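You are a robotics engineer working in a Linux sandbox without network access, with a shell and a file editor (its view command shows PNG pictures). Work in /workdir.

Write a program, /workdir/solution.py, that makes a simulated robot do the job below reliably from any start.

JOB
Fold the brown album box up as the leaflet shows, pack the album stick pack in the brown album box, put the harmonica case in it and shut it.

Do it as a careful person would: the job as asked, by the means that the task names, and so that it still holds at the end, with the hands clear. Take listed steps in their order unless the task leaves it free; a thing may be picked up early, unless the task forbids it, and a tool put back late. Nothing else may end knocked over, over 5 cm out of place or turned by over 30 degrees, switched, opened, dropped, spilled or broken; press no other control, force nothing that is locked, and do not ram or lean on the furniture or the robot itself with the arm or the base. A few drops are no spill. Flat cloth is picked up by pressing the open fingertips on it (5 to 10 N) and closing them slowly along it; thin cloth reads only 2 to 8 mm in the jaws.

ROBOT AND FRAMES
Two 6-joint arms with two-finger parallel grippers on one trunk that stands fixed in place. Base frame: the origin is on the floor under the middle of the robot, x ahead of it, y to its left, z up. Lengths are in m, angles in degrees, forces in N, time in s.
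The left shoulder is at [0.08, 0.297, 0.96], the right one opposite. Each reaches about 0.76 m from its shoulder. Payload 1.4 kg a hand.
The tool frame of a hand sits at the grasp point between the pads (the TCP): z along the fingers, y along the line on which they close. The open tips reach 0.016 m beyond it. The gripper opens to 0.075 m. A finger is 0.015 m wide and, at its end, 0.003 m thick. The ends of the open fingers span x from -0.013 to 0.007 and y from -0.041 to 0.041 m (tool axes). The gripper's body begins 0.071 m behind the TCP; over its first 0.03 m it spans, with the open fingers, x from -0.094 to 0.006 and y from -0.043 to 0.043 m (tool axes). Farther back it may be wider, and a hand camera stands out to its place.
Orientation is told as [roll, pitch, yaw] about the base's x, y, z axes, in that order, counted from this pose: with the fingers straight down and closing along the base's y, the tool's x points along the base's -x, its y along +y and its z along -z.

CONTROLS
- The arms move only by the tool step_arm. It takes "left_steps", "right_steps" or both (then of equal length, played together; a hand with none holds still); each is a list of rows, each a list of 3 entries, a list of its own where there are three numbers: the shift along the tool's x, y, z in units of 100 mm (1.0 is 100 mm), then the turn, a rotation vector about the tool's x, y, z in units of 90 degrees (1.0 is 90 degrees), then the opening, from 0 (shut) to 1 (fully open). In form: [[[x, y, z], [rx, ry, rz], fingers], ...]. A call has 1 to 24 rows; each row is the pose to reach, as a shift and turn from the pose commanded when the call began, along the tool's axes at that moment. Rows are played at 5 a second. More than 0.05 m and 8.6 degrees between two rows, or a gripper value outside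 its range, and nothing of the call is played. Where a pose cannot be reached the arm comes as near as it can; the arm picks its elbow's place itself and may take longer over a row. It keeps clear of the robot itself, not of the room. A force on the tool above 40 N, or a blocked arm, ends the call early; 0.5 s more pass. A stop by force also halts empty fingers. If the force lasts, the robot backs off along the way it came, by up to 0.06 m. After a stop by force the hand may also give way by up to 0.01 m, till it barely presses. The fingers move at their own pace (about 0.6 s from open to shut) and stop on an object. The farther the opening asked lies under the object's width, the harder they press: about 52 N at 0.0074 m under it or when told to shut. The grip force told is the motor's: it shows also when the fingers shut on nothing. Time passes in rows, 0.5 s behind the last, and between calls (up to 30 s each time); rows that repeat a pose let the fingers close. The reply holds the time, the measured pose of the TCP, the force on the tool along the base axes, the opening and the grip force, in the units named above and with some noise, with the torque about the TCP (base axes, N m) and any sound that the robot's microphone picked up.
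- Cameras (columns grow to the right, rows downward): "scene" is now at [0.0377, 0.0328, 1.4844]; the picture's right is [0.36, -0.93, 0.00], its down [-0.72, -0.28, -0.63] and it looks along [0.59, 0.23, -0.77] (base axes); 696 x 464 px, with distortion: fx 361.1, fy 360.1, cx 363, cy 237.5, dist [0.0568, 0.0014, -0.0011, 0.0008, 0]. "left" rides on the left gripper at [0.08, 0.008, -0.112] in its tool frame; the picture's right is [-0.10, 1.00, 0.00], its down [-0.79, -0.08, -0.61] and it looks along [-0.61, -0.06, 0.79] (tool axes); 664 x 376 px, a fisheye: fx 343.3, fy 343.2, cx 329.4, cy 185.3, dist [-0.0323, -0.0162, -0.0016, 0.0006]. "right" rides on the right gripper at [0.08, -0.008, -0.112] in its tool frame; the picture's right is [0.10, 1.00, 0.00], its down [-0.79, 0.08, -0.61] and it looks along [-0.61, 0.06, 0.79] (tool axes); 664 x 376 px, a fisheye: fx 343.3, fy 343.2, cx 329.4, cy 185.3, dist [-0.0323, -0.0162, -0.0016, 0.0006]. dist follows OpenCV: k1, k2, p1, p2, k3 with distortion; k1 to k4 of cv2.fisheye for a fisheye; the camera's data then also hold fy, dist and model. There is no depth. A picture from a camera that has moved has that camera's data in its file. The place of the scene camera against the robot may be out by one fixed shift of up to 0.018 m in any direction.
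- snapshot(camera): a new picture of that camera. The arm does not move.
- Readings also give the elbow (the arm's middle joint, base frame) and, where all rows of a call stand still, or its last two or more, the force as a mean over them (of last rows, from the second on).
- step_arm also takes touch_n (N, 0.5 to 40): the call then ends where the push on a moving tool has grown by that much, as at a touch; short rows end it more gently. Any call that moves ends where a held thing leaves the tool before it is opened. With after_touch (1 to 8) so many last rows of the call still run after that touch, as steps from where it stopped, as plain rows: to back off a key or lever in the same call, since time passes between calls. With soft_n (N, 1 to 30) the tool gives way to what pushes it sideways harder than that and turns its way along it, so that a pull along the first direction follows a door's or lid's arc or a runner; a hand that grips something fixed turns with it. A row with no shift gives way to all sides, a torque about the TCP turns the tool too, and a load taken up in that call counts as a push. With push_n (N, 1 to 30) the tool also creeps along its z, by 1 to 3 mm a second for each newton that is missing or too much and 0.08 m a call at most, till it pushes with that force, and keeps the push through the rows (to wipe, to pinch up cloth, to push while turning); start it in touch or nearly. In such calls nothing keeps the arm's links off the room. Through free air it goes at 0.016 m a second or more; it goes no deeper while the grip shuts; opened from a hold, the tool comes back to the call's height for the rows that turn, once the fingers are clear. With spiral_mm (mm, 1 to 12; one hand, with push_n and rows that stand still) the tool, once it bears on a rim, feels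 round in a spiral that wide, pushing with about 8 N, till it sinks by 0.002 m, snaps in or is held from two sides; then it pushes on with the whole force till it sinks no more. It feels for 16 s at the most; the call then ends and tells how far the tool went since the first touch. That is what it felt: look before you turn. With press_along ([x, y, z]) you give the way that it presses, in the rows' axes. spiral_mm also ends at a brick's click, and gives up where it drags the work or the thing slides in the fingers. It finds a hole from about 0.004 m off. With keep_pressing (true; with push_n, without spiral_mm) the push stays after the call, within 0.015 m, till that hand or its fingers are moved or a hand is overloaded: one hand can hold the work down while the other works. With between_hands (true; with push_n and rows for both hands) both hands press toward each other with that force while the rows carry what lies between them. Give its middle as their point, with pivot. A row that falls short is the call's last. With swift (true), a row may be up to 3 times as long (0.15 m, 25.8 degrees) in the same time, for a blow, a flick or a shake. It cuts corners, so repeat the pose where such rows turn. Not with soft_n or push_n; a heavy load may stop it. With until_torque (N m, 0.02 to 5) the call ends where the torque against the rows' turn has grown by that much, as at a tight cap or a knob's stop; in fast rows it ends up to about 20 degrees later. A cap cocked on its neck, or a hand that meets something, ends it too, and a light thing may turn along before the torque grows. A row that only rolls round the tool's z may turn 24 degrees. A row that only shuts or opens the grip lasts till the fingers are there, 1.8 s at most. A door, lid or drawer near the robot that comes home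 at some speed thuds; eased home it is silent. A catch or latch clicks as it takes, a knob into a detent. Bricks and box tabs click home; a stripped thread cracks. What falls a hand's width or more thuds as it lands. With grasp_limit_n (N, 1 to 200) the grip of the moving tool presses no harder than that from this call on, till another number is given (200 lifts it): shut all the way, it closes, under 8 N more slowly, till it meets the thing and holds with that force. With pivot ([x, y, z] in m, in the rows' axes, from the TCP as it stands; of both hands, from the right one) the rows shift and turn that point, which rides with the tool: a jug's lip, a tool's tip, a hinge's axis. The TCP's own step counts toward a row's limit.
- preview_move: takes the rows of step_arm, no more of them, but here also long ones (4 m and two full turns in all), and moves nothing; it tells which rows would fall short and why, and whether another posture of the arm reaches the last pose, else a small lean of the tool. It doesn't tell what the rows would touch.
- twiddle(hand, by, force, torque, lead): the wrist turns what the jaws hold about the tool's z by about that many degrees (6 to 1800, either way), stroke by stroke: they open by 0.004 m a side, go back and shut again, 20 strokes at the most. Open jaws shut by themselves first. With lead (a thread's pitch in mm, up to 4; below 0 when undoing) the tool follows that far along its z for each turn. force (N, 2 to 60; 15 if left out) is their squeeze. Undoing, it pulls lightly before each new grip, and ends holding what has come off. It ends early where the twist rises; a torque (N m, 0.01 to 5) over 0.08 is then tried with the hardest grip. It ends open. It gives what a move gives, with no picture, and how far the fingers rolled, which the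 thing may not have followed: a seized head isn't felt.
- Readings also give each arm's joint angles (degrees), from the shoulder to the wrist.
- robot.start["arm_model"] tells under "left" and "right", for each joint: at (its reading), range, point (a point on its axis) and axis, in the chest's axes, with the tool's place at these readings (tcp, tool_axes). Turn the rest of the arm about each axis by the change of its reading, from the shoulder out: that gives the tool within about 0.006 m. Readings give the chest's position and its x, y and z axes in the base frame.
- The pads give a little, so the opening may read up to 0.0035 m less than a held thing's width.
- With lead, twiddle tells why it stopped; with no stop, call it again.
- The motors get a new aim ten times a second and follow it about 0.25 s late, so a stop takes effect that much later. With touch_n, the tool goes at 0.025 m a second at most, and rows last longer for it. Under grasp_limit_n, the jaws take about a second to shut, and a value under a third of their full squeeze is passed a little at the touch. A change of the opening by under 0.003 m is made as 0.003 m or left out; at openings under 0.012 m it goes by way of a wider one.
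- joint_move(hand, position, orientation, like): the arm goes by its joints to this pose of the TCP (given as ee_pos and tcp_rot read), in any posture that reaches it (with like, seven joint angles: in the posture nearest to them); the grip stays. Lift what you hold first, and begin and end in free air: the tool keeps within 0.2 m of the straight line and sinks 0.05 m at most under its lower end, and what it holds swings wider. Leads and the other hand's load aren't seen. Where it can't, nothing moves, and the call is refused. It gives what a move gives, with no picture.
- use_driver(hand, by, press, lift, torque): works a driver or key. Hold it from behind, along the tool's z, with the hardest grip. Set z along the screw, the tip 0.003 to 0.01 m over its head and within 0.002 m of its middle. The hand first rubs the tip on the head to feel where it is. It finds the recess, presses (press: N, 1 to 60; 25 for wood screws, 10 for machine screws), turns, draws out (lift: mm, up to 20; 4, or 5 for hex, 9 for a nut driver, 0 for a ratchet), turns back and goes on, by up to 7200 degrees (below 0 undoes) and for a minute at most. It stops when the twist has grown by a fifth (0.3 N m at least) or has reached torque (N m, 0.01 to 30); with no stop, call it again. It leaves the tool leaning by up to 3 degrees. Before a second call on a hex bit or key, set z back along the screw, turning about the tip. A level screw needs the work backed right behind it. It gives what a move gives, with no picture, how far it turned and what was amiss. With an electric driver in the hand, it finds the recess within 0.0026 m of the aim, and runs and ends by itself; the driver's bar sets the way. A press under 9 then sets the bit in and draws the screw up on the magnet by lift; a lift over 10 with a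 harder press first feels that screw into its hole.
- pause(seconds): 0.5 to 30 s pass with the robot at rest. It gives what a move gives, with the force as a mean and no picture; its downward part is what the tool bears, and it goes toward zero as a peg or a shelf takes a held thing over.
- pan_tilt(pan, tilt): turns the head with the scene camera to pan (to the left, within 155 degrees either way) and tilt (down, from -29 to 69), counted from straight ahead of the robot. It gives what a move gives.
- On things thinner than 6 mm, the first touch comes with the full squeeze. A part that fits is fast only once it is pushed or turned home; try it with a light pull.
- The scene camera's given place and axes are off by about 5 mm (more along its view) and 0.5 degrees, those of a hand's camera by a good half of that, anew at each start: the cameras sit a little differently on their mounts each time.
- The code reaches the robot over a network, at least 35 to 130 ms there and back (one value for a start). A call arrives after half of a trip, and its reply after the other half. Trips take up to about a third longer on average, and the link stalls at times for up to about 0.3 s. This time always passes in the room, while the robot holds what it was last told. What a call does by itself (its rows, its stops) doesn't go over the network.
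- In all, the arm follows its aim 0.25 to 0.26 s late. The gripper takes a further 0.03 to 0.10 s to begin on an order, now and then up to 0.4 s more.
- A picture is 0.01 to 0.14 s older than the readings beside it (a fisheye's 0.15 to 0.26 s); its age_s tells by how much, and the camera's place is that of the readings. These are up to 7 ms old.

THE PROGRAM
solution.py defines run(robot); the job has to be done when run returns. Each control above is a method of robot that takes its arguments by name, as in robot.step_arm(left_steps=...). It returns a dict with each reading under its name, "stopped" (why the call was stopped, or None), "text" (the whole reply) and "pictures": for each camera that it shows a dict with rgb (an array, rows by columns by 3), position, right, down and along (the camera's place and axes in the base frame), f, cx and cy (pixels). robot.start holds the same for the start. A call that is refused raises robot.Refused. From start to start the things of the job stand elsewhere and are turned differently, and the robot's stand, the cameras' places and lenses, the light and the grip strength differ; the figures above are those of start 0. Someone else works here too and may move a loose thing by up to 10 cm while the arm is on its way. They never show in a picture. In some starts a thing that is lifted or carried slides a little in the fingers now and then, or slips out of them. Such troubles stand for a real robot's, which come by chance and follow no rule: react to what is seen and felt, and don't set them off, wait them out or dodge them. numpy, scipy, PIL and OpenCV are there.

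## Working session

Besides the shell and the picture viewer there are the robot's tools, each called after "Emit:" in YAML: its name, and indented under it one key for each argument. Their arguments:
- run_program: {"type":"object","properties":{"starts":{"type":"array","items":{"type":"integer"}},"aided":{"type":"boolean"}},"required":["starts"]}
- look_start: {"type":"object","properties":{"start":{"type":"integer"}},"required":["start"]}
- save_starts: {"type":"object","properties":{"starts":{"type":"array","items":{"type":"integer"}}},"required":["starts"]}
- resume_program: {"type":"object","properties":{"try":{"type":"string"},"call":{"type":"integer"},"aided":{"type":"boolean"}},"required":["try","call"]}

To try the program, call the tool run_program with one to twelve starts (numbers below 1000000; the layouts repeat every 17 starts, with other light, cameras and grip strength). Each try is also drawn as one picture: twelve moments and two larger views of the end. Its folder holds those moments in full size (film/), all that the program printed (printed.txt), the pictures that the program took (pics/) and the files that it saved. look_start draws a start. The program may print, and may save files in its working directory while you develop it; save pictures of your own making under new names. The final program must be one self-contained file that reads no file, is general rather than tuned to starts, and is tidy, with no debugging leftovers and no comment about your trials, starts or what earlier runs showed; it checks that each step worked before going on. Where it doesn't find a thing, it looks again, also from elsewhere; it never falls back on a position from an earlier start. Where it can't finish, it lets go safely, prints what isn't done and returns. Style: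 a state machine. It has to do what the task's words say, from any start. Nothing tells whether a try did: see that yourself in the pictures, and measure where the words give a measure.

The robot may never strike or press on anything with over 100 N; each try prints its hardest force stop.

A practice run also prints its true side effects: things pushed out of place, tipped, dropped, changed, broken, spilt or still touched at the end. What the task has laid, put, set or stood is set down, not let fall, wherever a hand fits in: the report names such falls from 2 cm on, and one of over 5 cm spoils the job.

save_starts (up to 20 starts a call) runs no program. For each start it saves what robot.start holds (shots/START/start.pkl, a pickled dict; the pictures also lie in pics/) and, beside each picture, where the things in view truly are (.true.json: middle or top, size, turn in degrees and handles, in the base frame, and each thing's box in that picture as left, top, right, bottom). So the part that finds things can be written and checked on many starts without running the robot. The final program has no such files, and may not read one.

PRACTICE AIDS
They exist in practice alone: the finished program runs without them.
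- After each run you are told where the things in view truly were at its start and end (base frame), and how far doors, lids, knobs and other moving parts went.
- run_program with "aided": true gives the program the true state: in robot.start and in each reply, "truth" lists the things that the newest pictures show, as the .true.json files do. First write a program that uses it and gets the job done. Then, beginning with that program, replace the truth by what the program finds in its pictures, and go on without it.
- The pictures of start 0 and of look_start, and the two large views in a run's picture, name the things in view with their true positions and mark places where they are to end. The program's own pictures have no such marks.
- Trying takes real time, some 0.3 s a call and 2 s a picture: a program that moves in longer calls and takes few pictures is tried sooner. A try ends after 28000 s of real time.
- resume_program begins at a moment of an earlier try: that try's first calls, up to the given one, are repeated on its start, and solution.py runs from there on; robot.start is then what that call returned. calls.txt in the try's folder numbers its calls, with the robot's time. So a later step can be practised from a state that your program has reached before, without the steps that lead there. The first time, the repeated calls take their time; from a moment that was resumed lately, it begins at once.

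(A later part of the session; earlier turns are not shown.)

```bash
cd /workdir/runs; for d in 019_start10 019_start7; do echo $d; cat $d/log.txt | cut -c1-130; done; ls 019_start10 019_start10/pics | head -50
```

```text
019_start10
side L 39.5174745853482 -1 0
21  N 3 squeeze B [-15.5   1.9] A [48.9 -0.5] th -2.2 w 61.4 g 4 box(396,147,2,z0,t0)
22    phi 12 w 64 B [-11.7   1.8] A [35.3  6.8] th 6.0 w 44.3 g 0 box(394,146,1,z0,t0)
23    phi 29 w 63 B [-10.7   1.9] A [33.8 16.1] th 17.7 w 43.7 g 0 box(393,146,1,z0,t0)
28  N 6 squeeze B [-13.7   2.1] A [51.6 -0.6] th -2.4 w 62.3 g 5 box(391,146,1,z0,t0)
29    phi 12 w 63 B [-11.5   2.1] A [41.7  7.7] th 6.0 w 50.5 g 0 box(389,145,1,z0,t0)
30    phi 28 w 61 B [-9.8  1.8] A [31.  14.4] th 17.1 w 39.7 g 0 box(388,144,1,z0,t0)
35  N 10 squeeze B [-16.6   1.7] A [57.1 -1.2] th -2.3 w 70.7 g 9 box(388,144,1,z0,t0)
36    phi 12 w 63 B [-15.7   1.6] A [39.2  7. ] th 5.6 w 52.1 g 0 box(387,144,1,z0,t0)
37    phi 28 w 62 B [-13.8   1.8] A [29.1 14.7] th 16.7 w 41.8 g 0 box(386,144,1,z0,t0)
42  N 14 squeeze B [-16.4   1.5] A [55.4 -2.1] th -2.8 w 68.8 g 13 box(386,144,1,z0,t0)
43    phi 12 w 62 B [-15.5   1.7] A [31.9  5.7] th 4.8 w 44.6 g 0 box(385,143,1,z0,t0)
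44    phi 28 w 60 B [-13.8   1.2] A [28.  13.7] th 16.6 w 40.6 g 0 box(385,143,1,z0,t0)
47 off B [-16.5  93.4] A [61.5 93.2] th -0.1 w 75.0 g 0 box(385,143,1,z0,t0)
side R 44.124972923239966 1 -15
53  N 3 squeeze B [-25.1   2.1] A [47.3 -0.3] th -1.9 w 69.4 g 4 box(385,143,1,z0,t0)
54    phi 13 w 73 B [-22.8   1.9] A [39.4  8.3] th 5.9 w 59.5 g 0 box(386,143,1,z0,t0)
55    phi 32 w 71 B [-21.3   2.1] A [29.2 17.9] th 17.3 w 49.9 g 0 box(387,143,1,z0,t0)
60  N 6 squeeze B [-21.    2.1] A [48.6 -0.7] th -2.3 w 66.7 g 4 box(387,143,1,z0,t0)
61    phi 13 w 69 B [-18.7   1.5] A [37.3  6.9] th 5.6 w 53.3 g 0 box(388,143,1,z0,t0)
62    phi 30 w 68 B [-19.    1.9] A [28.7 16.3] th 16.8 w 46.8 g 0 box(388,143,1,z0,t0)
67  N 10 squeeze B [-21.5   1.1] A [47.4 -1.1] th -1.8 w 66.0 g 8 box(387,143,1,z0,t0)
68    phi 13 w 70 B [-19.7   0.6] A [33.9  6. ] th 5.7 w 50.8 g 0 box(386,143,1,z0,t0)
69    phi 31 w 68 B [-20.7  -0.3] A [27.  14.1] th 16.8 w 46.8 g 0 box(386,143,1,z0,t0)
74  N 14 squeeze B [-25.2  -0.6] A [45.9 -3.6] th -2.4 w 68.2 g 14 box(386,143,1,z0,t0)
75    phi 13 w 69 B [-24.4  -0.8] A [45.9  6.3] th 5.8 w 67.6 g 11 sR=12 box(386,143,1,z0,t0)
  STOP 76 step_arm stopped in row 3 (left hand): the arm was blocked (hand on something outside); the commanded pose is now the me
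76    phi 31 w 67 B [-7.2  6.5] A [51.2 29.5] th 21.5 w 59.8 g 0 sR=9 box(386,143,1,z0,t0)
79 off B [-31.7  83.9] A [46.2 79.3] th -3.4 w 75.0 g 0 sR=9 box(379,144,0,z0,t0)
wing R 38.773118930443815 -1 0
85  N 3 squeeze B [-28.3   3. ] A [41.3  0.3] th -2.2 w 66.7 g 5 box(379,144,0,z1,t0)
86    phi 15 w 70 B [-26.7   2.6] A [32.1  8.6] th 5.8 w 56.1 g 0 box(380,144,0,z1,t0)
87    phi 36 w 67 B [-24.6   3.1] A [22.6 17.9] th 17.4 w 46.5 g 0 box(381,144,0,z1,t0)
92  N 6 squeeze B [-25.    2.9] A [41.5  0.4] th -2.2 w 63.5 g 6 box(381,145,0,z1,t0)
93    phi 15 w 67 B [-22.7   2.9] A [26.3  7.4] th 5.3 w 46.2 g 0 box(382,144,0,z1,t0)
94    phi 34 w 64 B [-21.8   3.1] A [22.  16.5] th 17.0 w 42.8 g 0 box(382,144,0,z1,t0)
99  N 10 squeeze B [-25.2   2.5] A [38.9 -0.2] th -2.3 w 61.1 g 9 wR=1 box(380,145,0,z1,t0)
100    phi 15 w 68 B [-25.1   2.2] A [38.1  8.5] th 5.7 w 60.5 g 6 wR=13 box(380,145,0,z1,t0)
101    phi 35 w 65 B [-25.1   1.1] A [20.4 14.8] th 16.8 w 44.6 g 0 wR=4 box(379,144,0,z1,t0)
106  N 14 squeeze B [-28.5   1.1] A [40.1 -2. ] th -2.6 w 65.7 g 12 wR=5 box(379,144,0,z1,t0)
107    phi 15 w 68 B [-28.3   0.9] A [39.5  7.8] th 5.8 w 65.1 g 9 wR=15 box(379,144,0,z1,t0)
108    phi 35 w 65 B [-26.8   0.7] A [34.7 20.8] th 18.1 w 61.7 g 10 wR=35 box(379,144,0,z1,t0)
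111 off B [-27.8  91.9] A [49.9 91.4] th -0.4 w 74.7 g 0 wR=12 box(379,144,1,z1,t0)
wing L 35.03202612524197 1 15
117  N 3 squeeze B [-25.6   3.1] A [50.2  0.3] th -2.1 w 72.8 g 6 box(379,144,1,z1,t0)
118    phi 14 w 65 B [-22.5   3. ] A [35.6  9.3] th 6.2 w 55.5 g 0 box(377,145,1,z1,t0)
119    phi 34 w 63 B [-18.4   3.5] A [25.2 17.3] th 17.5 w 42.8 g 0 box(376,146,1,z1,t0)
124  N 6 squeeze B [-22.3   3.2] A [46.3  0.2] th -2.5 w 65.7 g 17 box(373,144,1,z1,t0)
125    phi 14 w 65 B [-16.5   3.3] A [30.5  8.4] th 6.1 w 44.3 g 0 box(371,145,1,z1,t0)
126    phi 34 w 62 B [-16.1   3.2] A [28.3 17.8] th 18.1 w 43.7 g 0 box(371,145,1,z1,t0)
131  N 10 squeeze B [-28.8   3.8] A [40.8  0. ] th -3.1 w 66.7 g 12 box(373,144,1,z1,t0)
132    phi 15 w 67 B [-26.4   3.2] A [39.2  9.9] th 5.8 w 62.9 g 9 wL=12 box(373,145,1,z1,t0)
133    phi 34 w 64 B [-24.7   3.2] A [21.6 17.7] th 17.4 w 45.6 g 0 box(372,145,1,z1,t0)
138  N 14 squeeze B [-26.1   4.3] A [41.3  0.3] th -3.4 w 64.5 g 15 wL=1 box(373,145,1,z1,t0)
139    phi 14 w 65 B [-26.    3.4] A [39.   9.6] th 5.5 w 62.3 g 13 wL=13 box(374,145,1,z1,t0)
140    phi 33 w 62 B [-24.7   3.7] A [35.4 23. ] th 17.8 w 60.1 g 9 wL=32 box(374,145,1,z1,t0)
143 off B [-26.3  92.5] A [51.7 92.6] th 0.0 w 75.0 g 0 wL=11 box(374,144,1,z1,t0)
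flap 35.14538227941793 1 -25
149  N 3 squeeze B [-25.    4.2] A [44.3  1.9] th -1.9 w 66.3 g 3 box(374,145,1,z1,t0)
150    phi 15 w 69 B [-24.3   3.3] A [34.4  9.5] th 6.0 w 56.1 g 0 box(374,146,1,z1,t0)
151    phi 34 w 66 B [-22.8   4. ] A [24.7 18.8] th 17.4 w 46.8 g 0 box(374,147,1,z1,t0)
156  N 6 squeeze B [-24.1   3.8] A [44.   1.8] th -1.7 w 65.1 g 4 flap=1 box(375,148,1,z1,t0)
157    phi 14 w 68 B [-23.9   3.7] A [27.6  8.7] th 5.6 w 48.7 g 0 box(375,149,1,z1,t0)
158    phi 34 w 66 B [-23.3   3.9] A [22.8 18.2] th 17.2 w 45.3 g 0 box(374,149,1,z1,t0)
163  N 10 squeeze B [-24.5   2.8] A [44.4  0.9] th -1.6 w 66.0 g 10 box(375,150,1,z1,t0)
164    phi 14 w 68 B [-24.8   2.3] A [43.2 10. ] th 6.5 w 65.4 g 8 flap=12 box(375,150,1,z1,t0)
165    phi 34 w 65 B [-24.    2.5] A [26.8 18.2] th 17.2 w 50.2 g 0 box(375,150,1,z1,t0)
170  N 14 squeeze B [-24.9   1.5] A [43.5 -0.6] th -1.8 w 65.4 g 10 box(375,152,1,z1,t0)
171    phi 14 w 67 B [-24.3   0.9] A [42.5  8.3] th 6.3 w 64.2 g 12 flap=13 box(375,152,1,z1,t0)
  TEXT 172 left hand out of reach, approached as far as the arm can: row 1 (row 1: the arm would meet the robot's body; short by 0
172    phi 34 w 65 B [-24.1   0.6] A [42.6  9.2] th 7.4 w 64.2 g 12 flap=14 box(375,152,1,z1,t0)
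  TEXT 173 left hand out of reach, approached as far as the arm can: row 1 (row 1: the arm would meet the robot's body; short by 0
  TEXT 174 left hand out of reach, approached as far as the arm can: row 1 (row 1: the arm would meet the robot's body; short by 0
175 off B [-64.9  57.8] A [11.9 44.5] th -9.7 w 75.0 g 0 box(363,117,6,z1,t0)
inner 36.52049480157123 -1 0
  look left share 0.05 152
181  N 3 squeeze B [-5.5  2.9] A [46.5  2.5] th -0.5 w 49.0 g 1 box(363,123,6,z1,t0)
182    phi 13 w 69 B [-5.4  2.3] A [45.9  9.2] th 7.7 w 48.7 g 0 box(363,123,6,z0,t0)
183    phi 30 w 67 B [-7.4  2.4] A [38.3 18.1] th 19.0 w 45.3 g 0 box(363,125,6,z1,t0)
188  N 6 squeeze B [-20.    1.7] A [49.9 -0.6] th -2.0 w 67.0 g 5 box(363,129,7,z0,t0)
189    phi 12 w 68 B [-17.3   1.6] A [48.8  9. ] th 6.3 w 63.5 g 6 inner=5 top=6 box(363,129,7,z1,t0)
190    phi 30 w 66 B [-14.9   2. ] A [30.9 16.6] th 17.5 w 45.0 g 0 box(363,128,7,z1,t0)
195  N 10 squeeze B [-21.2   1.2] A [49.4 -1.2] th -2.2 w 67.6 g 9 box(363,130,7,z1,t0)
196    phi 12 w 68 B [-20.3   1.1] A [49.7  8.2] th 5.5 w 67.3 g 7 inner=5 top=6 box(363,130,7,z1,t0)
197    phi 29 w 67 B [-18.3   1.3] A [43.6 21.6] th 17.9 w 62.0 g 8 inner=13 top=14 box(363,132,7,z1,t0)
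200 off B [-21.5  90.7] A [56.2 91.3] th 0.1 w 74.7 g 0 box(363,133,7,z1,t0)
wL=11 wR=12 box(363,133,7,z1,t0)
019_start7
side L 36.22410410356706 -1 0
21  N 3 squeeze B [-18.2   2.2] A [57.3 -0.7] th -2.2 w 72.6 g 4 box(430,163,17,z0,t0)
22    phi 12 w 64 B [-12.7   2.1] A [33.1  6.7] th 5.7 w 43.1 g 0 box(426,160,16,z0,t0)
23    phi 28 w 62 B [-11.2   1.6] A [32.6 15.4] th 17.4 w 42.9 g 0 box(426,160,16,z0,t0)
28  N 6 squeeze B [-14.    2.3] A [50.7 -0.4] th -2.3 w 61.8 g 7 box(424,159,16,z0,t0)
29    phi 12 w 66 B [-14.4   1.8] A [49.6  8.7] th 6.1 w 61.4 g 4 sL=12 box(424,159,16,z0,t0)
30    phi 29 w 64 B [-12.7   1.5] A [35.8 17.2] th 17.9 w 48.0 g 0 box(423,159,16,z0,t0)
35  N 10 squeeze B [-18.2   2.1] A [48.5 -1.5] th -3.1 w 63.8 g 14 box(424,158,16,z0,t0)
36    phi 12 w 64 B [-17.7   1.7] A [48.1  8.1] th 5.6 w 63.1 g 10 sL=11 box(424,158,16,z0,t0)
37    phi 28 w 62 B [-15.6   1.7] A [28.4 15.3] th 17.1 w 43.1 g 0 sL=7 box(425,158,16,z0,t0)
42  N 14 squeeze B [-19.8   1.6] A [50.4 -1.5] th -2.5 w 67.3 g 13 sL=7 box(425,158,16,z0,t0)
43    phi 12 w 66 B [-19.7   1.3] A [48.1  8.1] th 5.7 w 65.1 g 13 sL=17 box(425,158,16,z0,t0)
44    phi 29 w 65 B [-19.2   1.2] A [43.7 21.5] th 17.9 w 63.1 g 11 sL=34 box(425,158,16,z0,t0)
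47 off B [-20.9  91.4] A [56.7 91.8] th 0.2 w 74.6 g 0 sL=12 box(425,158,16,z0,t0)
side R 42.0550931558935 1 -15
53  N 3 squeeze B [-21.2   1.2] A [47.8 -1.3] th -2.1 w 66.0 g 4 box(426,158,16,z0,t0)
54    phi 13 w 70 B [-18.9   1.3] A [36.6  6.8] th 5.6 w 52.8 g 0 box(427,158,16,z0,t0)
55    phi 31 w 68 B [-16.8   1.6] A [30.3 16. ] th 17.0 w 46.2 g 0 box(428,159,16,z0,t0)
60  N 6 squeeze B [-22.9   0.7] A [47.4 -1.6] th -1.9 w 67.3 g 7 box(427,158,16,z0,t0)
61    phi 13 w 70 B [-20.8   0.8] A [48.9  8.5] th 6.3 w 67.1 g 5 sR=11 box(427,158,16,z0,t0)
62    phi 31 w 68 B [-19.5   1.1] A [29.8 16.4] th 17.2 w 48.6 g 0 box(429,159,16,z0,t0)
67  N 10 squeeze B [-23.6   0. ] A [47.5 -2.3] th -1.8 w 68.2 g 8 box(428,159,16,z0,t0)
68    phi 13 w 70 B [-20.6   0.4] A [47.3  8.1] th 6.4 w 65.3 g 10 sR=12 box(428,159,16,z0,t0)
69    phi 31 w 68 B [-20.3  -0.4] A [28.6 15.3] th 17.7 w 48.4 g 0 sR=8 box(426,159,16,z0,t0)
74  N 14 squeeze B [-28.6  -1.1] A [43.4 -3.9] th -2.2 w 69.1 g 12 sR=8 box(425,158,16,z0,t0)
75    phi 13 w 70 B [-26.8  -1.2] A [43.2  5.1] th 5.2 w 67.3 g 12 sR=19 box(425,158,16,z0,t0)
  STOP 76 step_arm stopped in row 3 (left hand): the arm was blocked (hand on something outside); the commanded pose is now the me
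76    phi 31 w 68 B [-9.3  7.8] A [48.9 30.2] th 21.1 w 59.4 g 0 sR=13 box(424,158,16,z0,t0)
79 off B [-34.6  84. ] A [43.3 79.1] th -3.6 w 75.0 g 0 sR=13 box(413,159,16,z1,t0)
wing R 39.49378885449366 1 0
85  N 3 squeeze B [-27.4   2.6] A [39.1  0.2] th -2.1 w 63.6 g 4 box(412,158,16,z1,t0)
86    phi 15 w 70 B [-24.5   2.9] A [28.6  8.5] th 6.1 w 50.4 g 0 box(413,159,16,z1,t0)
87    phi 36 w 67 B [-23.8   3.2] A [23.9 18.5] th 17.7 w 47.1 g 0 box(413,159,16,z1,t0)
92  N 6 squeeze B [-28.2   2.7] A [41.4  0.2] th -2.1 w 66.7 g 6 box(413,158,16,z1,t0)
93    phi 15 w 68 B [-27.9   2.6] A [40.9  9.9] th 6.1 w 66.2 g 4 wR=13 box(413,158,16,z1,t0)
94    phi 35 w 66 B [-26.4   2.5] A [20.2 16.9] th 17.1 w 45.8 g 0 box(414,159,15,z1,t0)
99  N 10 squeeze B [-27.2   2.4] A [41.3 -0.3] th -2.3 w 65.6 g 7 box(414,158,15,z1,t0)
100    phi 15 w 70 B [-24.9   2.1] A [28.5  7. ] th 5.3 w 50.6 g 0 box(413,158,15,z1,t0)
101    phi 36 w 67 B [-27.3   1.2] A [20.4 15.7] th 16.9 w 46.9 g 0 box(413,158,15,z1,t0)
106  N 14 squeeze B [-32.6   1. ] A [38.1 -1.9] th -2.3 w 67.8 g 15 box(413,158,15,z1,t0)
107    phi 15 w 71 B [-32.3   1. ] A [37.5  7.6] th 5.5 w 67.1 g 12 wR=14 box(413,158,15,z1,t0)
108    phi 36 w 68 B [-31.   1.] A [32.2 21.4] th 17.9 w 63.4 g 11 wR=34 box(412,158,15,z1,t0)
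111 off B [-32.5  90. ] A [45.1 89.8] th -0.2 w 74.6 g 0 wR=12 box(412,158,15,z1,t0)
wing L 31.97120394966919 -1 -15
117  N 3 squeeze B [-27.2   3.3] A [41.5 -0.2] th -2.9 w 65.8 g 4 box(412,158,15,z1,t0)
118    phi 14 w 66 B [-21.8   3.4] A [27.9  8.1] th 5.5 w 46.9 g 0 box(410,157,16,z1,t0)
119    phi 34 w 64 B [-20.6   3.1] A [24.1 17.1] th 17.4 w 43.8 g 0 box(410,157,16,z1,t0)
124  N 6 squeeze B [-24.6   3.1] A [40.6 -0.4] th -3.1 w 62.3 g 8 box(411,158,16,z1,t0)
125    phi 14 w 66 B [-24.6   2.7] A [39.9  9.2] th 5.8 w 61.8 g 6 wL=14 box(411,158,16,z1,t0)
126    phi 34 w 64 B [-21.8   2.5] A [22.8 16.7] th 17.6 w 43.8 g 0 wL=-1 box(410,158,16,z1,t0)
131  N 10 squeeze B [-25.9   3.9] A [38.4  0.1] th -3.4 w 61.4 g 9 box(413,157,16,z1,t0)
132    phi 14 w 63 B [-26.    2.9] A [37.6  9. ] th 5.5 w 60.9 g 6 wL=13 box(413,157,16,z1,t0)
133    phi 33 w 61 B [-22.7   3.1] A [20.9 16.2] th 16.8 w 42.5 g 0 wL=6 box(413,157,16,z1,t0)
138  N 14 squeeze B [-30.3   3.8] A [40.6 -0.4] th -3.4 w 68.0 g 13 wL=6 box(414,157,16,z1,t0)
139    phi 15 w 68 B [-28.8   3.1] A [40.1  9.7] th 5.4 w 66.2 g 14 wL=20 box(414,157,16,z1,t0)
140    phi 35 w 66 B [-27.6   3.1] A [34.6 22.8] th 17.6 w 62.3 g 10 wL=41 box(414,157,16,z1,t0)
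143 off B [-28.9  91. ] A [49.1 91.1] th 0.1 w 75.0 g 0 wL=17 box(414,158,16,z1,t0)
flap 31.341340507353664 1 -25
149  N 3 squeeze B [-21.    4.5] A [45.1  2.3] th -1.8 w 63.1 g 4 box(414,160,16,z1,t0)
150    phi 14 w 67 B [-16.4   4.9] A [33.   9.9] th 5.9 w 46.6 g 0 box(413,163,16,z1,t0)
151    phi 34 w 65 B [-17.6   4.6] A [26.6 18.4] th 17.4 w 43.3 g 0 box(413,163,16,z1,t0)
  TEXT 156 left hand out of reach, approached as far as the arm can: row 2 (row 2: the arm would meet the robot's body; short by 0
156  N 6 squeeze B [-26.3   4.5] A [51.5  2.1] th -1.7 w 74.8 g 0 box(413,162,16,z1,t0)
  TEXT 157 left hand out of reach, approached as far as the arm can: row 1 (row 1: the arm would meet the robot's body; short by 0
157    phi 14 w 67 B [-19.9   3.8] A [46.5  2. ] th -1.6 w 63.4 g 4 box(413,165,16,z1,t0)
  TEXT 158 left hand out of reach, approached as far as the arm can: row 1 (row 1: the arm would meet the robot's body; short by 0
158    phi 34 w 65 B [-15.3   3.9] A [47.5  2.6] th -1.1 w 59.8 g 3 box(413,165,16,z1,t0)
  TEXT 159 left hand out of reach, approached as far as the arm can: row 1 (row 1: the arm would meet the robot's body; short by 0
  TEXT 160 left hand out of reach, approached as far as the arm can: row 4 (row 4: the arm would meet the robot's body; short by 0
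  TEXT 162 left hand out of reach, approached as far as the arm can: row 1 (row 1: the arm would meet the robot's body; short by 0
  TEXT 163 left hand out of reach, approached as far as the arm can: row 1 (row 1: the arm would meet the robot's body; short by 0
163  N 10 squeeze B [-21.1   3.8] A [56.7  1.9] th -1.4 w 74.8 g 0 box(414,163,16,z1,t0)
  TEXT 164 left hand out of reach, approached as far as the arm can: row 1 (row 1: the arm would meet the robot's body; short by 0
164    phi 13 w 61 B [-13.8   3.8] A [49.3  2. ] th -1.6 w 60.1 g 3 box(413,168,16,z0,t0)
  TEXT 165 left hand out of reach, approached as far as the arm can: row 1 (row 1: the arm would meet the robot's body; short by 0
165    phi 31 w 59 B [-8.2  3.1] A [50.2  2.1] th -0.9 w 55.4 g 9 box(413,168,16,z1,t0)
  TEXT 166 left hand out of reach, approached as far as the arm can: row 1 (row 1: the arm would meet the robot's body; short by 0
  TEXT 167 left hand out of reach, approached as far as the arm can: row 1 (row 1: the arm would meet the robot's body; short by 0
  TEXT 169 left hand out of reach, approached as far as the arm can: row 1 (row 1: the arm would meet the robot's body; short by 0
  TEXT 170 left hand out of reach, approached as far as the arm can: row 1 (row 1: the arm would meet the robot's body; short by 0
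170  N 14 squeeze B [-21.    4.8] A [57.   2.9] th -1.4 w 75.0 g 0 box(416,160,16,z1,t0)
  TEXT 171 left hand out of reach, approached as far as the arm can: row 1 (row 1: the arm would meet the robot's body; short by 0
171    phi 13 w 61 B [-15.7   4.3] A [50.4  2.8] th -1.3 w 63.1 g 3 box(415,164,16,z1,t0)
  TEXT 172 left hand out of reach, approached as far as the arm can: row 1 (row 1: the arm would meet the robot's body; short by 0
172    phi 31 w 60 B [-9.8  3.9] A [47.8  3.2] th -0.7 w 54.6 g 8 box(415,165,16,z0,t0)
  TEXT 173 left hand out of reach, approached as far as the arm can: row 1 (row 1: the arm would meet the robot's body; short by 0
  TEXT 174 left hand out of reach, approached as far as the arm can: row 1 (row 1: the arm would meet the robot's body; short by 0
175 off B [-34.9  78.1] A [43. 74.] th -3.0 w 75.0 g 0 box(418,151,16,z1,t0)
inner 11.346908650931242 -1 0
181  N 3 squeeze B [-18.2   2.3] A [48.6  0.1] th -1.9 w 63.8 g 3 box(419,151,16,z1,t0)
182    phi 13 w 68 B [-18.6   1.8] A [47.4  9. ] th 6.2 w 63.4 g 2 inner=5 top=6 box(419,151,16,z1,t0)
183    phi 30 w 66 B [-16.1   2. ] A [30.1 17. ] th 18.0 w 45.5 g 0 box(419,148,16,z1,t0)
188  N 6 squeeze B [-20.7   1.6] A [48.1 -0.6] th -2.0 w 65.8 g 4 box(419,150,16,z1,t0)
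189    phi 13 w 70 B [-18.9   1.6] A [46.1  8.8] th 6.2 w 62.3 g 5 inner=5 top=6 box(418,151,17,z1,t0)
190    phi 30 w 68 B [-16.7   1.9] A [41.8 21.2] th 18.1 w 58.5 g 4 inner=12 top=13 box(418,153,17,z1,t0)
193 off B [-24.8  89.5] A [53. 90.] th 0.2 w 74.8 g 0 box(418,154,17,z1,t0)
wL=17 wR=12 box(418,154,17,z1,t0)
019_start10:
calls.txt
film
film.png
log.txt
pics
printed.txt
solution.py

019_start10/pics:
000_left.json
000_left.png
000_right.json
000_right.png
000_scene.json
000_scene.png
006_left.json
006_left.png
010_left.json
010_left.png
013_left.json
013_left.png
017_left.json
017_left.png
020_left.json
020_left.png
061_left.json
061_left.png
102_left.json
102_left.png
140_left.json
140_left.png
177_left.json
177_left.png
212_left.json
212_left.png
238_scene.json
238_scene.png
```

View /workdir/start0/pics/000_scene.png

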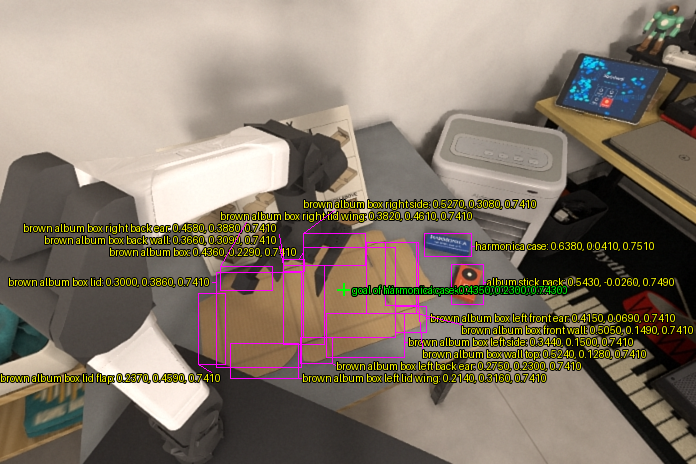

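```bash
cd /workdir/dev; cat maps.py mont.py mock.py; python3 - <<'E'
import pickle
d=pickle.load(open('scans/3.pkl','rb')); print(d.keys())
from lib import *
for k,t in things(d['truth']).items():
    if 'now' not in t: print(k,t)
E
```

```text
from lib import *
ims=[]
for s in range(17):
    D=pickle.load(open(f'scans/{s}.pkl','rb')); b=Belief(D['start']); v=View('scene',*D['views'][0]); cam=b.camera(v)[0]
    res=0.0035; xs=np.arange(0.95,0,-res); ys=np.arange(0.8,-0.42,-res); Y,X=np.meshgrid(ys,xs)
    uv=cam.project(np.stack([X,Y,0*X+TABLE],-1)).astype(np.float32); im=cv2.remap(v.picture['rgb'][:,:,::-1].copy(),uv[...,0],uv[...,1],cv2.INTER_LINEAR)
    px=lambda p:(int((0.8-p[1])/res),int((0.95-p[0])/res))
    for h in ROOT:
        for r,c in((0.48,(0,255,0)),(0.65,(0,0,255))): cv2.circle(im,px(ROOT[h]),int(r/res),c,1)
    cv2.line(im,px((0.168,0.43)),px((0.168,-0.43)),(255,255,0),1); cv2.putText(im,str(s),(5,20),0,0.7,(0,255,255),2); ims.append(im)
ims+= [0*im]*3
cv2.imwrite('/tmp/m.png',np.vstack([np.hstack(ims[i:i+5]) for i in range(0,20,5)]))
import sys,glob,cv2,numpy as np,os
# usage: mont.py run cols scale name...   (names: 004_left, film/03, or a glob)
if os.path.exists('/tmp/m.png'): os.remove('/tmp/m.png')
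run=sorted(glob.glob('/workdir/runs/%s*'%(sys.argv[1] if sys.argv[1]!='-' else '')))[-1]; cols=int(sys.argv[2]); sc=float(sys.argv[3])
ims=[]
for n in sys.argv[4:]:
    crop=None
    if ':' in n: n,c=n.split(':'); crop=list(map(int,c.split(',')))
    fs=sorted(glob.glob(f'{run}/pics/{n}.png')+glob.glob(f'{run}/{n}.png')+glob.glob(f'{run}/{n}.jpg'))
    for f in fs:
        im=cv2.imread(f)
        if '/pics/' in f and 'scene' not in f: im=cv2.rotate(im,cv2.ROTATE_180)
        if crop: im=im[crop[1]:crop[3],crop[0]:crop[2]]
        im=cv2.resize(im,None,fx=sc,fy=sc,interpolation=cv2.INTER_AREA if sc<1 else cv2.INTER_CUBIC)
        cv2.putText(im,os.path.basename(f)[:-4],(3,14),0,0.5,(0,255,255),1); ims.append(im)
W=max(i.shape[1] for i in ims); rows=[]
for k in range(0,len(ims),cols):
    g=ims[k:k+cols]; H=max(i.shape[0] for i in g); r=np.zeros((H,W*cols,3),np.uint8)
    for j,i in enumerate(g): r[:i.shape[0],j*W:j*W+i.shape[1]]=i
    rows.append(r)
cv2.imwrite('/tmp/m.png',np.vstack(rows))
"""Kinematic stand-in for the robot: python3 mock.py START [START...]"""
import sys,os,pickle,runpy,copy,glob,json,numpy as np,cv2
sys.path.insert(0,'/workdir/dev')
from lay import truth,truepose
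class Refused(Exception): pass
class Robot:
    Refused=Refused
    def __init__(s,n,G):
        s.G=G; s.n=n; st=pickle.load(open(f'/workdir/shots/{n}/start.pkl','rb')); s.T=truth(n); s.pose=truepose(s.T)*[1000,1000,1]; s.ang={}
        s.cmd={h:(np.array(st[h+'_ee_pos']),G['from_rpy'](st[h+'_tcp_rot'])) for h in('left','right')}; s.w={h:0.075 for h in s.cmd}; s.t=0; s.st=st; s.calls=0
        s.mount={h:((np.array(st['pictures'][h]['position'])-s.cmd[h][0])@s.cmd[h][1],np.array([st['pictures'][h][k] for k in('right','down','along')])@s.cmd[h][1]) for h in s.cmd}
        s.start=dict(st,truth=list(s.T.values())); s.items={k:dict(s.T[k]) for k in('album stick pack','harmonica case') if k in s.T}
    def reply(s):
        s.calls+=1; r=dict(stopped=None,text='',time=s.t,truth=list(s.T.values()),pictures={})
        for h,(p,R) in s.cmd.items(): r.update({h+'_ee_pos':p.tolist(),h+'_tcp_rot':s.G['to_rpy'](R).tolist(),h+'_gripper_width':s.w[h],h+'_grip_force':0,h+'_contact_force':[0,0,0],h+'_mean force':[0,0,0]})
        return r
    def check(s,h,p,R):
        m=s.G['joint_room'](h,p,R)
        if m<0: print('MOCK: out of reach',s.calls+1,h,round(m,1),s.G['inverse'](h,p,R)[0].round())
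    def step_arm(s,left_steps=None,right_steps=None,**k):
        for h,rows in(('left',left_steps),('right',right_steps)):
            if not rows: continue
            json.dumps(rows); assert 1<=len(rows)<=24; p0,R0=s.cmd[h]; a,A=p0,R0
            for d,v,g in rows:
                p,R=p0+R0@np.array(d)/10,R0@s.G['rot'](np.array(v)*90); assert 0<=g<=1 and np.linalg.norm(p-a)<=0.05 and np.linalg.norm(s.G['rotvec'](A.T@R))<=8.6; a,A=p,R
            s.check(h,p,R); s.cmd[h]=(p,R); s.w[h]=g*0.075
        s.t+=0.6+0.2*len(left_steps or right_steps); return s.reply()
    def joint_move(s,hand,position,orientation,like=None):
        s.cmd[hand]=(np.array(position),s.G['from_rpy'](orientation)); s.check(hand,*s.cmd[hand]); s.t+=1.1; return s.reply()
    def pause(s,seconds): s.t+=seconds+.6; return s.reply()
    def pan_tilt(s,pan,tilt): s.t+=1; return s.reply()
    def snapshot(s,camera):
        G=s.G; pic=dict(s.st['pictures'][camera]); s.calls+=1
        if camera!='scene':
            p,R=s.cmd[camera]; pic['position']=p+R@s.mount[camera][0]; pic['right'],pic['down'],pic['along']=s.mount[camera][1]@R.T
        cam=G['Camera'](pic,np.array(pic['position']),np.array([pic[k] for k in('right','down','along')])); im=np.full(pic['rgb'].shape,(125,130,138),np.uint8); F=G['CARD'].frames(s.pose,s.ang); polys=[]
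        for i,k in enumerate(G['NAMES']):
            o=np.array(G['PANELS'][k][3],float); o=np.vstack([a+(b-a)*np.linspace(0,1,20)[:,None] for a,b in zip(o,np.roll(o,-1,0))])
            for z in(0,1,2,3):
                Wp=np.c_[o,0*o[:,0]+z]/1000@F[0][i].T+F[1][i]; polys.append((-np.linalg.norm(Wp.mean(0)-cam.place),Wp,0.8+0.2*abs(F[0][i][2,2])))
        for _,Wp,sh in sorted(polys,key=lambda a:a[0]): cv2.fillPoly(im,[np.round(cam.project(Wp)*16).astype(np.int32)],(200*sh,165*sh,110*sh),cv2.LINE_AA,4)
        pic['rgb']=im; return dict(stopped=None,text='',pictures={camera:pic},truth=list(s.T.values()))
if __name__=='__main__':
    os.makedirs('/tmp/mock',exist_ok=True); os.chdir('/tmp/mock'); os.system('rm -f *; cp /workdir/solution.py .')
    for n in sys.argv[1:]:
        G=runpy.run_path('solution.py'); G=G['run'].__globals__; r=Robot(int(n),G); G['MOCK']=r; G['run'](r); print('mock',n,'time',round(r.t),'calls',r.calls)
dict_keys(['start', 'views', 'truth'])Traceback (most recent call last):
  File "<stdin>", line 4, in <module>
  File "/workdir/dev/lib.py", line 694, in things
    return {t['name'].replace('brown album box', '').strip() or 'box': t for t in tr}
            ~^^^^^^^^
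TypeError: list indices must be integers or slices, not str
```

```bash
cd /workdir/dev; python3 maps.py; python3 -c "
import cv2; im=cv2.imread('/tmp/m.png'); print(im.shape)"; cat lay.py | head -12; python3 - <<'E'
import pickle
d=pickle.load(open('/workdir/dev/scans/3.pkl','rb')); print(type(d['truth']), len(d['truth']))
for t in d['truth'][0]:
    if 'now' not in t: print(t)
E
```

```text
(1088, 1745, 3)
import json,glob,pickle,numpy as np
def truth(s):
    T={}
    for f in glob.glob(f'/workdir/shots/{s}/pics/*.true.json'):
        t=json.load(open(f)); t=t['things'] if isinstance(t,dict) else t
        for x in t: T[x['name'].replace('brown album box','').strip() or 'box']=x
    return T
PIV={'lid flap':(0,283.5),'wall top':(0,-130.7),'front wall':(0,-81.5),'back wall':(0,81.5),'lid':(0,131),'left side':(-96.5,0),'right side':(96.5,0)}
def truepose(T):
    A=[(0,0)]+[v for k,v in PIV.items() if k in T and abs(T[k]['pivot'][2]-0.741)<0.002]; Bq=[T['box']['centre'][:2]]+[T[k]['pivot'][:2] for k in PIV if k in T and abs(T[k]['pivot'][2]-0.741)<0.002]
    A=np.array(A)@[1e-3,1e-3j]; Bq=np.array(Bq)@[1,1j]
    z=((Bq-Bq.mean())*np.conj(A-A.mean())).sum() if len(A)>2 else np.exp(1j*np.radians(T['box']['yaw'])); z/=abs(z); c=Bq.mean()-z*A.mean()
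<class 'list'> 2
{'name': 'brown album box', 'centre': [0.417, 0.083, 0.741], 'size': [0.193, 0.163, 0.003], 'yaw': 57.0, 'tilt': 0, 'foot_top_z': [0.74, 0.743]}
{'name': 'album stick pack', 'centre': [0.533, -0.17, 0.749], 'size': [0.085, 0.05, 0.018], 'yaw': -127.0, 'tilt': 0, 'foot_top_z': [0.74, 0.758]}
{'name': 'brown album box inside', 'top': [0.415, 0.084, 0.743], 'size': [0.166, 0.126], 'yaw': 57.0}
{'name': 'harmonica case', 'centre': [0.644, -0.05, 0.751], 'size': [0.108, 0.036, 0.023], 'yaw': -38.0, 'tilt': 0, 'foot_top_z': [0.74, 0.763]}
{'name': 'teal band t-shirt', 'centre': [0.112, 0.704, 0.776], 'corners': [[0.158, 0.609, 0.746], [0.132, 0.825, 0.748], [0.076, 0.812, 0.748], [0.062, 0.588, 0.752]], 'top_z': 0.855, 'own_corners': [[0.053, 0.757, 0.745], [0.11, 0.712, 0.745], [0.077, 0.6, 0.745], [0.128, 0.798, 0.745]], 'lies_open': 0.21, 'neck': [0.155, 0.629, 0.749]}
{'name': 'shirt basket', 'centre': [0.103, 0.7, 0.785], 'size': [0.3, 0.25, 0.09], 'yaw': -135.0, 'tilt': 0, 'foot_top_z': [0.74, 0.83]}
{'name': 'album box leaflet', 'centre': [0.565, 0.318, 0.873], 'size': [0.42, 0.193, 0.265], 'yaw': -45.0, 'tilt': 0, 'foot_top_z': [0.74, 1.005]}
```

View /tmp/m.png

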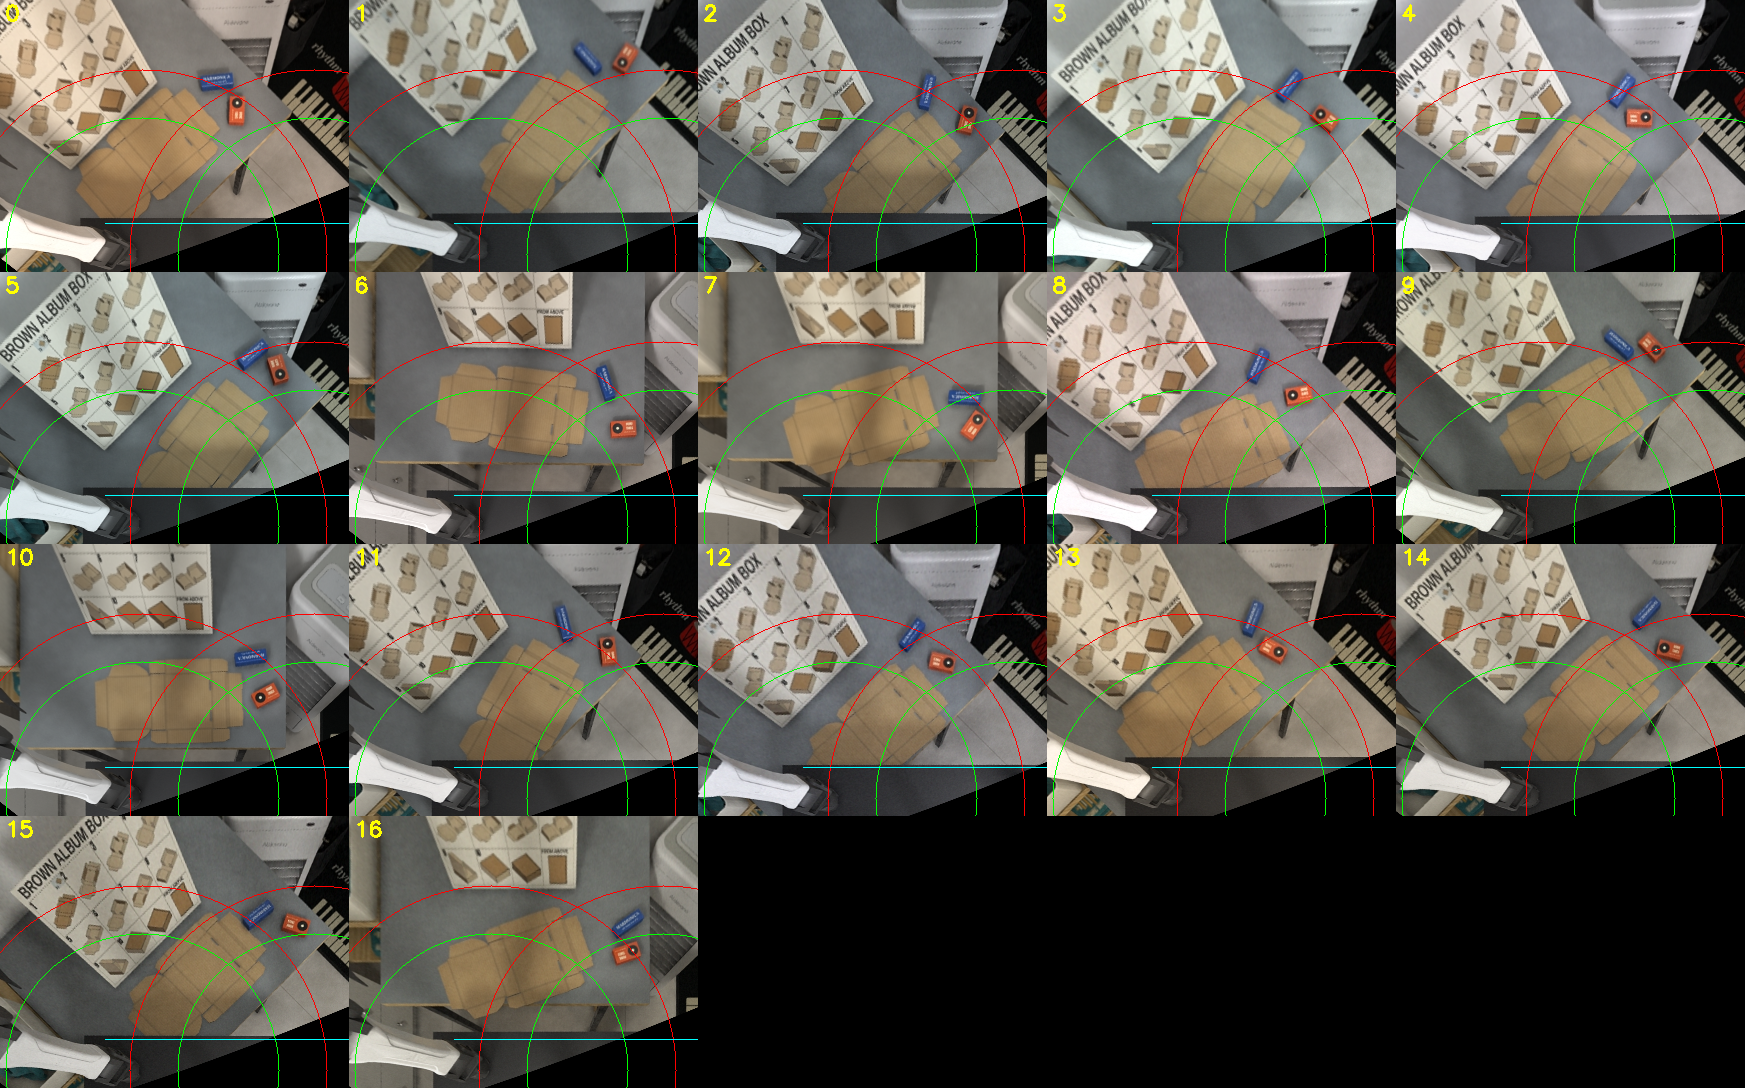

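```bash
cd /workdir/dev; cat > f1.py <<'E'

LENGTH = {"side": 49.2, "wing": 42.2, "flap": 43.3, "inner": 49.0}
WIDE = 75.0


class Straddle:
    """A hand set across a crease; places are (out, up) in mm from the middle of the crease."""

    def __init__(self, frames, crease, along, flip, lean):
        parent, point, out, _ = PANELS[crease]
        R, offset = (part[NAMES.index(parent)] for part in frames)
        self.out = unit(R @ (*out, 0) * (1, 1, 0))
        self.axis = np.cross(self.out, EZ)
        self.origin = offset + (R @ (*point, THICK / 2) + self.axis * along) / 1000
        self.length, self.flip = LENGTH[crease.split()[0]], flip
        self.upright = rot(self.out * lean) @ np.array([-flip * self.axis, flip * self.out, -EZ]).T
        self.corner = -0.0055 * np.sign(self.upright[2, 0].round(2))

    def edge(self, angle):
        """The lower corner of the panel's free edge."""
        return np.array([self.length * cos(angle) + 1.5 * sin(angle), self.length * sin(angle) - 1.5 * cos(angle)])

    def pose(self, place, aside, tilt, gap, press=0, inward=0, twist=0, squeeze=0):
        """The point of the fingers' end that lies `aside` mm outward of their middle is at `place`."""
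        return Pose(self.origin + (self.out * place[0] + EZ * place[1]) / 1000, rot(self.axis * tilt) @ self.upright,
                    gap / 1000, (self.corner, self.flip * aside / 1000, TIP_Z), -EZ * press - self.out * inward,
                    -self.axis * twist, max(gap - squeeze, 0) / 1000)

    def heel(self, depth, tilt, gap, up=0, **loads):
        """The inner finger stands `depth` mm inside the crease."""
        return self.pose((-depth - 3, 1.5 + up), -gap / 2 - 3, tilt, gap, **loads)

    def toe(self, place, tilt, gap, **loads):
        """The outer fingertip is at `place`."""
        return self.pose(place, gap / 2, tilt, gap, **loads)

    def depth(self, angle):
        """How far inside the crease the inner finger can stand with the outer one clear of the edge."""
        return min(WIDE - self.edge(angle)[0] - 7, self.length + 6)

    def measure(self, at):
        return np.array([(at - self.origin) @ self.out, (at - self.origin)[2]]) * 1000


def stand(arm, grip, angle):
    """Sets the open hand down across the crease; gives where the inner finger stands and the pose."""
    depth = grip.depth(angle)
    arm.glide(grip.heel(depth, -2.3, WIDE, 8))
    pose = grip.heel(depth, -2.3, WIDE, press=3, twist=0.12)
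    arm.glide(pose, speed=0.02)
    depth = -grip.measure(arm.here(pose.point).at)[0] - 3
    return depth, grip.heel(depth, -2.3, WIDE, press=3, twist=0.12)


def lift(arm, grip, angle, top):
    depth, last = stand(arm, grip, angle)
    angles = np.arange(angle, 100.0)
    x, z = grip.edge(angles) + [[depth + 3], [-1.5]]
    overlap = max(0.0, z[0] + 3)
    spans = np.sqrt(x * x + z * z - overlap ** 2)
    tilts = (np.arctan2(z, x) - np.arctan2(overlap, spans)) / RAD
    way = [grip.heel(depth, -2.3, WIDE, press=19, twist=0.2),
           grip.heel(depth, -2.3, spans[0] - 3, press=19, twist=0.2, inward=6, squeeze=20)]
    arm.glide(*way, dwell=5, start=last, grasp_limit_n=14); rep('  squeezed')
    rise = [grip.heel(depth, t, np.interp(t, tilts[:tilts.argmax()], spans[:tilts.argmax()]) - 3, press=20, inward=6, squeeze=20)
            for t in np.linspace(-2.3, top, 5)[1:]]
    arm.glide(*rise, start=way[-1], spin=35); rep('  tilted')
    loose = grip.heel(depth, top, WIDE, press=6)
    arm.glide(loose, dwell=2, start=rise[-1])
    arm.glide(grip.heel(depth, 0, WIDE, press=1), grip.heel(depth, 0, WIDE, 35), start=loose)


def scoop(arm, grip, angle, top):
    bite = grip.edge(angle)[1] - 1.5
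    wide = grip.edge(angle)[0] + 12
    arm.glide(grip.toe((wide - 4, 35), 0, wide), grip.toe((wide - 4, 9), 0, wide))
    last = grip.toe((wide - 4, 1.5), 0, wide, press=3)
    arm.glide(last, speed=0.02); rep('  down')
    for part in np.array_split(np.linspace(angle, 90, 9), 3):
        way = []
        for a in part:
            x, z = grip.edge(a)
            way.append(grip.toe((x, z - bite), 0, bite * cos(a) / sin(a) + 3 / sin(a), press=3, squeeze=5))
        arm.glide(*way, start=last, speed=0.03, grasp_limit_n=20); last = way[-1]; rep('  scoop to %.0f' % a)
    r = grip.length - bite
    way = [grip.pose((-r * sin(t), r * cos(t)), 0, t, 3, press=2, squeeze=3) for t in (0, top / 2, top)]
    arm.glide(*way, start=last); rep('  tilted')
    back = [grip.pose((-r * sin(t), r * cos(t)), 0, t, 3, squeeze=3) for t in (top / 2, 0)]
    arm.glide(*back, grip.pose((8, r + 3), 0, 45), grip.pose((14, 62), 0, 50)) if 0 else arm.glide(*back, grip.pose((10, r + 3), 0, 0, 45), grip.pose((14, 62), 0, 0, 55), start=way[-1], speed=0.04)


def iron(arm, grip, angle, top, goal):
    depth, last = stand(arm, grip, angle)
    goal = min(goal, 88 + top + np.arcsin(min(1, depth * cos(top) / grip.length)) / RAD)
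    gap = ((depth + 3) * sin(goal) + 1.5 * cos(goal) * -1 + 1.5 - 0) / sin(goal - top) - 3
    gap = ((depth + 3) * sin(goal) + 1.5 * cos(goal) + 1.5) / sin(goal - top) - 3
    first = depth + grip.edge(angle)[0]
    way = [grip.heel(depth, -2.3, WIDE, press=14), grip.heel(depth, top / 3, min(WIDE, first + 3), press=14)]
    way += [grip.heel(depth, min(top, top * (1 + k) / 3), first + (gap - 0.7 - first) * k / 10, press=15) for k in range(1, 11)]
    arm.glide(*way, start=last, dwell=2, grasp_limit_n=18); rep('  ironed d %.0f goal %.0f gap %.0f' % (depth, goal, gap))
    away = [grip.heel(depth, top, gap + (WIDE - gap) * k / 4, press=12) for k in range(1, 5)]
    arm.glide(*away, grip.heel(depth, 0, WIDE, press=2), grip.heel(depth, 0, WIDE, 60), start=way[-1])
E
cat > f1t.py <<'E'

CUR = {}
def rep(tag):
    rig, arm, g, c = CUR['rig'], CUR['arm'], CUR.get('grip'), CUR['crease']; w = arm.width
    s = ''
    if g: s = 'B%s A%s th %.0f' % (g.measure(arm.here((g.corner, -g.flip * w / 2, TIP_Z)).at).round(), g.measure(arm.here((g.corner, g.flip * w / 2, TIP_Z)).at).round(), rotvec(arm.tool()[1] @ g.upright.T) @ g.axis)
    P(rig.n, tag, s, 'w %.0f g %.0f' % (w * 1e3, rig.reply[arm.hand + '_grip_force']), ' '.join(x for x in tstate(rig.reply).split() if x.startswith((short(c) + '=', 'box'))))
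def fold(rig, hand, crease, along, want, top=20):
    b = rig.belief; arm = rig.arms[hand]; CUR.update(rig=rig, arm=arm, crease=crease)
    room, flip, lean = max((min(joint_room(hand, q.tcp, q.R) for q in (Straddle(b.frames(), crease, along, f, l).heel(22, t, 70) for t in (0, top))) - abs(l), f, l) for f in (1, -1) for l in (0,)); P(crease, 'room %.0f' % room, flip, lean)
    g = Straddle(b.frames(), crease, along, flip, lean); arm.jump(g.heel(22, 0, 75, 100))
    for k in range(7):
        angle = b.angles()[crease]
        if angle > want - 3: break
        g = Straddle(b.frames(), crease, along, flip, lean); arm.glide(g.heel(g.depth(angle), 0, 75, 25 + g.edge(angle)[1]), dwell=1)
        b.loosen(b.part['box'], [3, 3, 1.5]); SEEN[hand] = 1; look(rig, hand); rig.off = b.box - truepose(things(rig.reply['truth']))
        g = CUR['grip'] = Straddle(b.frames(), crease, along, flip, lean)
        if angle < 11: lift(arm, g, angle, top + 3)
        elif angle < 38: scoop(arm, g, angle, top)
        else: iron(arm, g, angle, top, want + 75)
        mirror(rig, True); rep('stroke %d' % k)
    arm.glide(g.heel(22, 0, 75, 100))
def drag(rig, hand, at, goal):
    b = rig.belief; arm = rig.arms[hand]; p = W(b, *at, 3); v = p - ROOT[hand]; R = ori(np.arctan2(v[1], v[0]) / RAD); box = b.box.copy()
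    arm.jump(Pose(p + EZ * 0.08, R, 0.075)); arm.glide(Pose(p + EZ * 0.01, R, 0.075)); last = Pose(p, R, 0.075, push=-EZ * 8); arm.glide(last, speed=0.02)
    F = CARD.frames(goal, {}); q = F[1][0] + F[0][0] @ np.array([*at, 3]) / 1000; g = Pose(q, rot(EZ * (goal[2] - box[2])) @ R, 0.075, push=-EZ * 8 + unit(q - p) * 3)
    arm.glide(g, start=last, speed=0.05, spin=20); arm.glide(g.but(push=-EZ), g.but(at=q + EZ * 0.08, push=0 * EZ), start=g); mirror(rig, True); P('dragged', goal, tstate(rig.reply))
def run(robot):
    rig, b = setup(robot); mirror(rig, True)
    drag(rig, 'left', (0, 0), np.array([400, 170, 5.]) if b.box[2] < 10 else b.box + [-10, -20, 0])
    for c in ('side L', 'side R'): fold(rig, 'left', c, 0, 92)
    pickle.dump((b.x, b.cov, b.mount, rig.off, [(a.command, a.stiction, a.opening) for a in rig.arms.values()]), open('state.pkl', 'wb'))
    park(rig, 'left'); rig.view('scene'); P(tstate(rig.reply))
E
./mk.sh xp.py f1.py f1t.py; python3 mock.py 10 2>&1 | tail -5
```

```text
mock 10 time 179 calls 138
```

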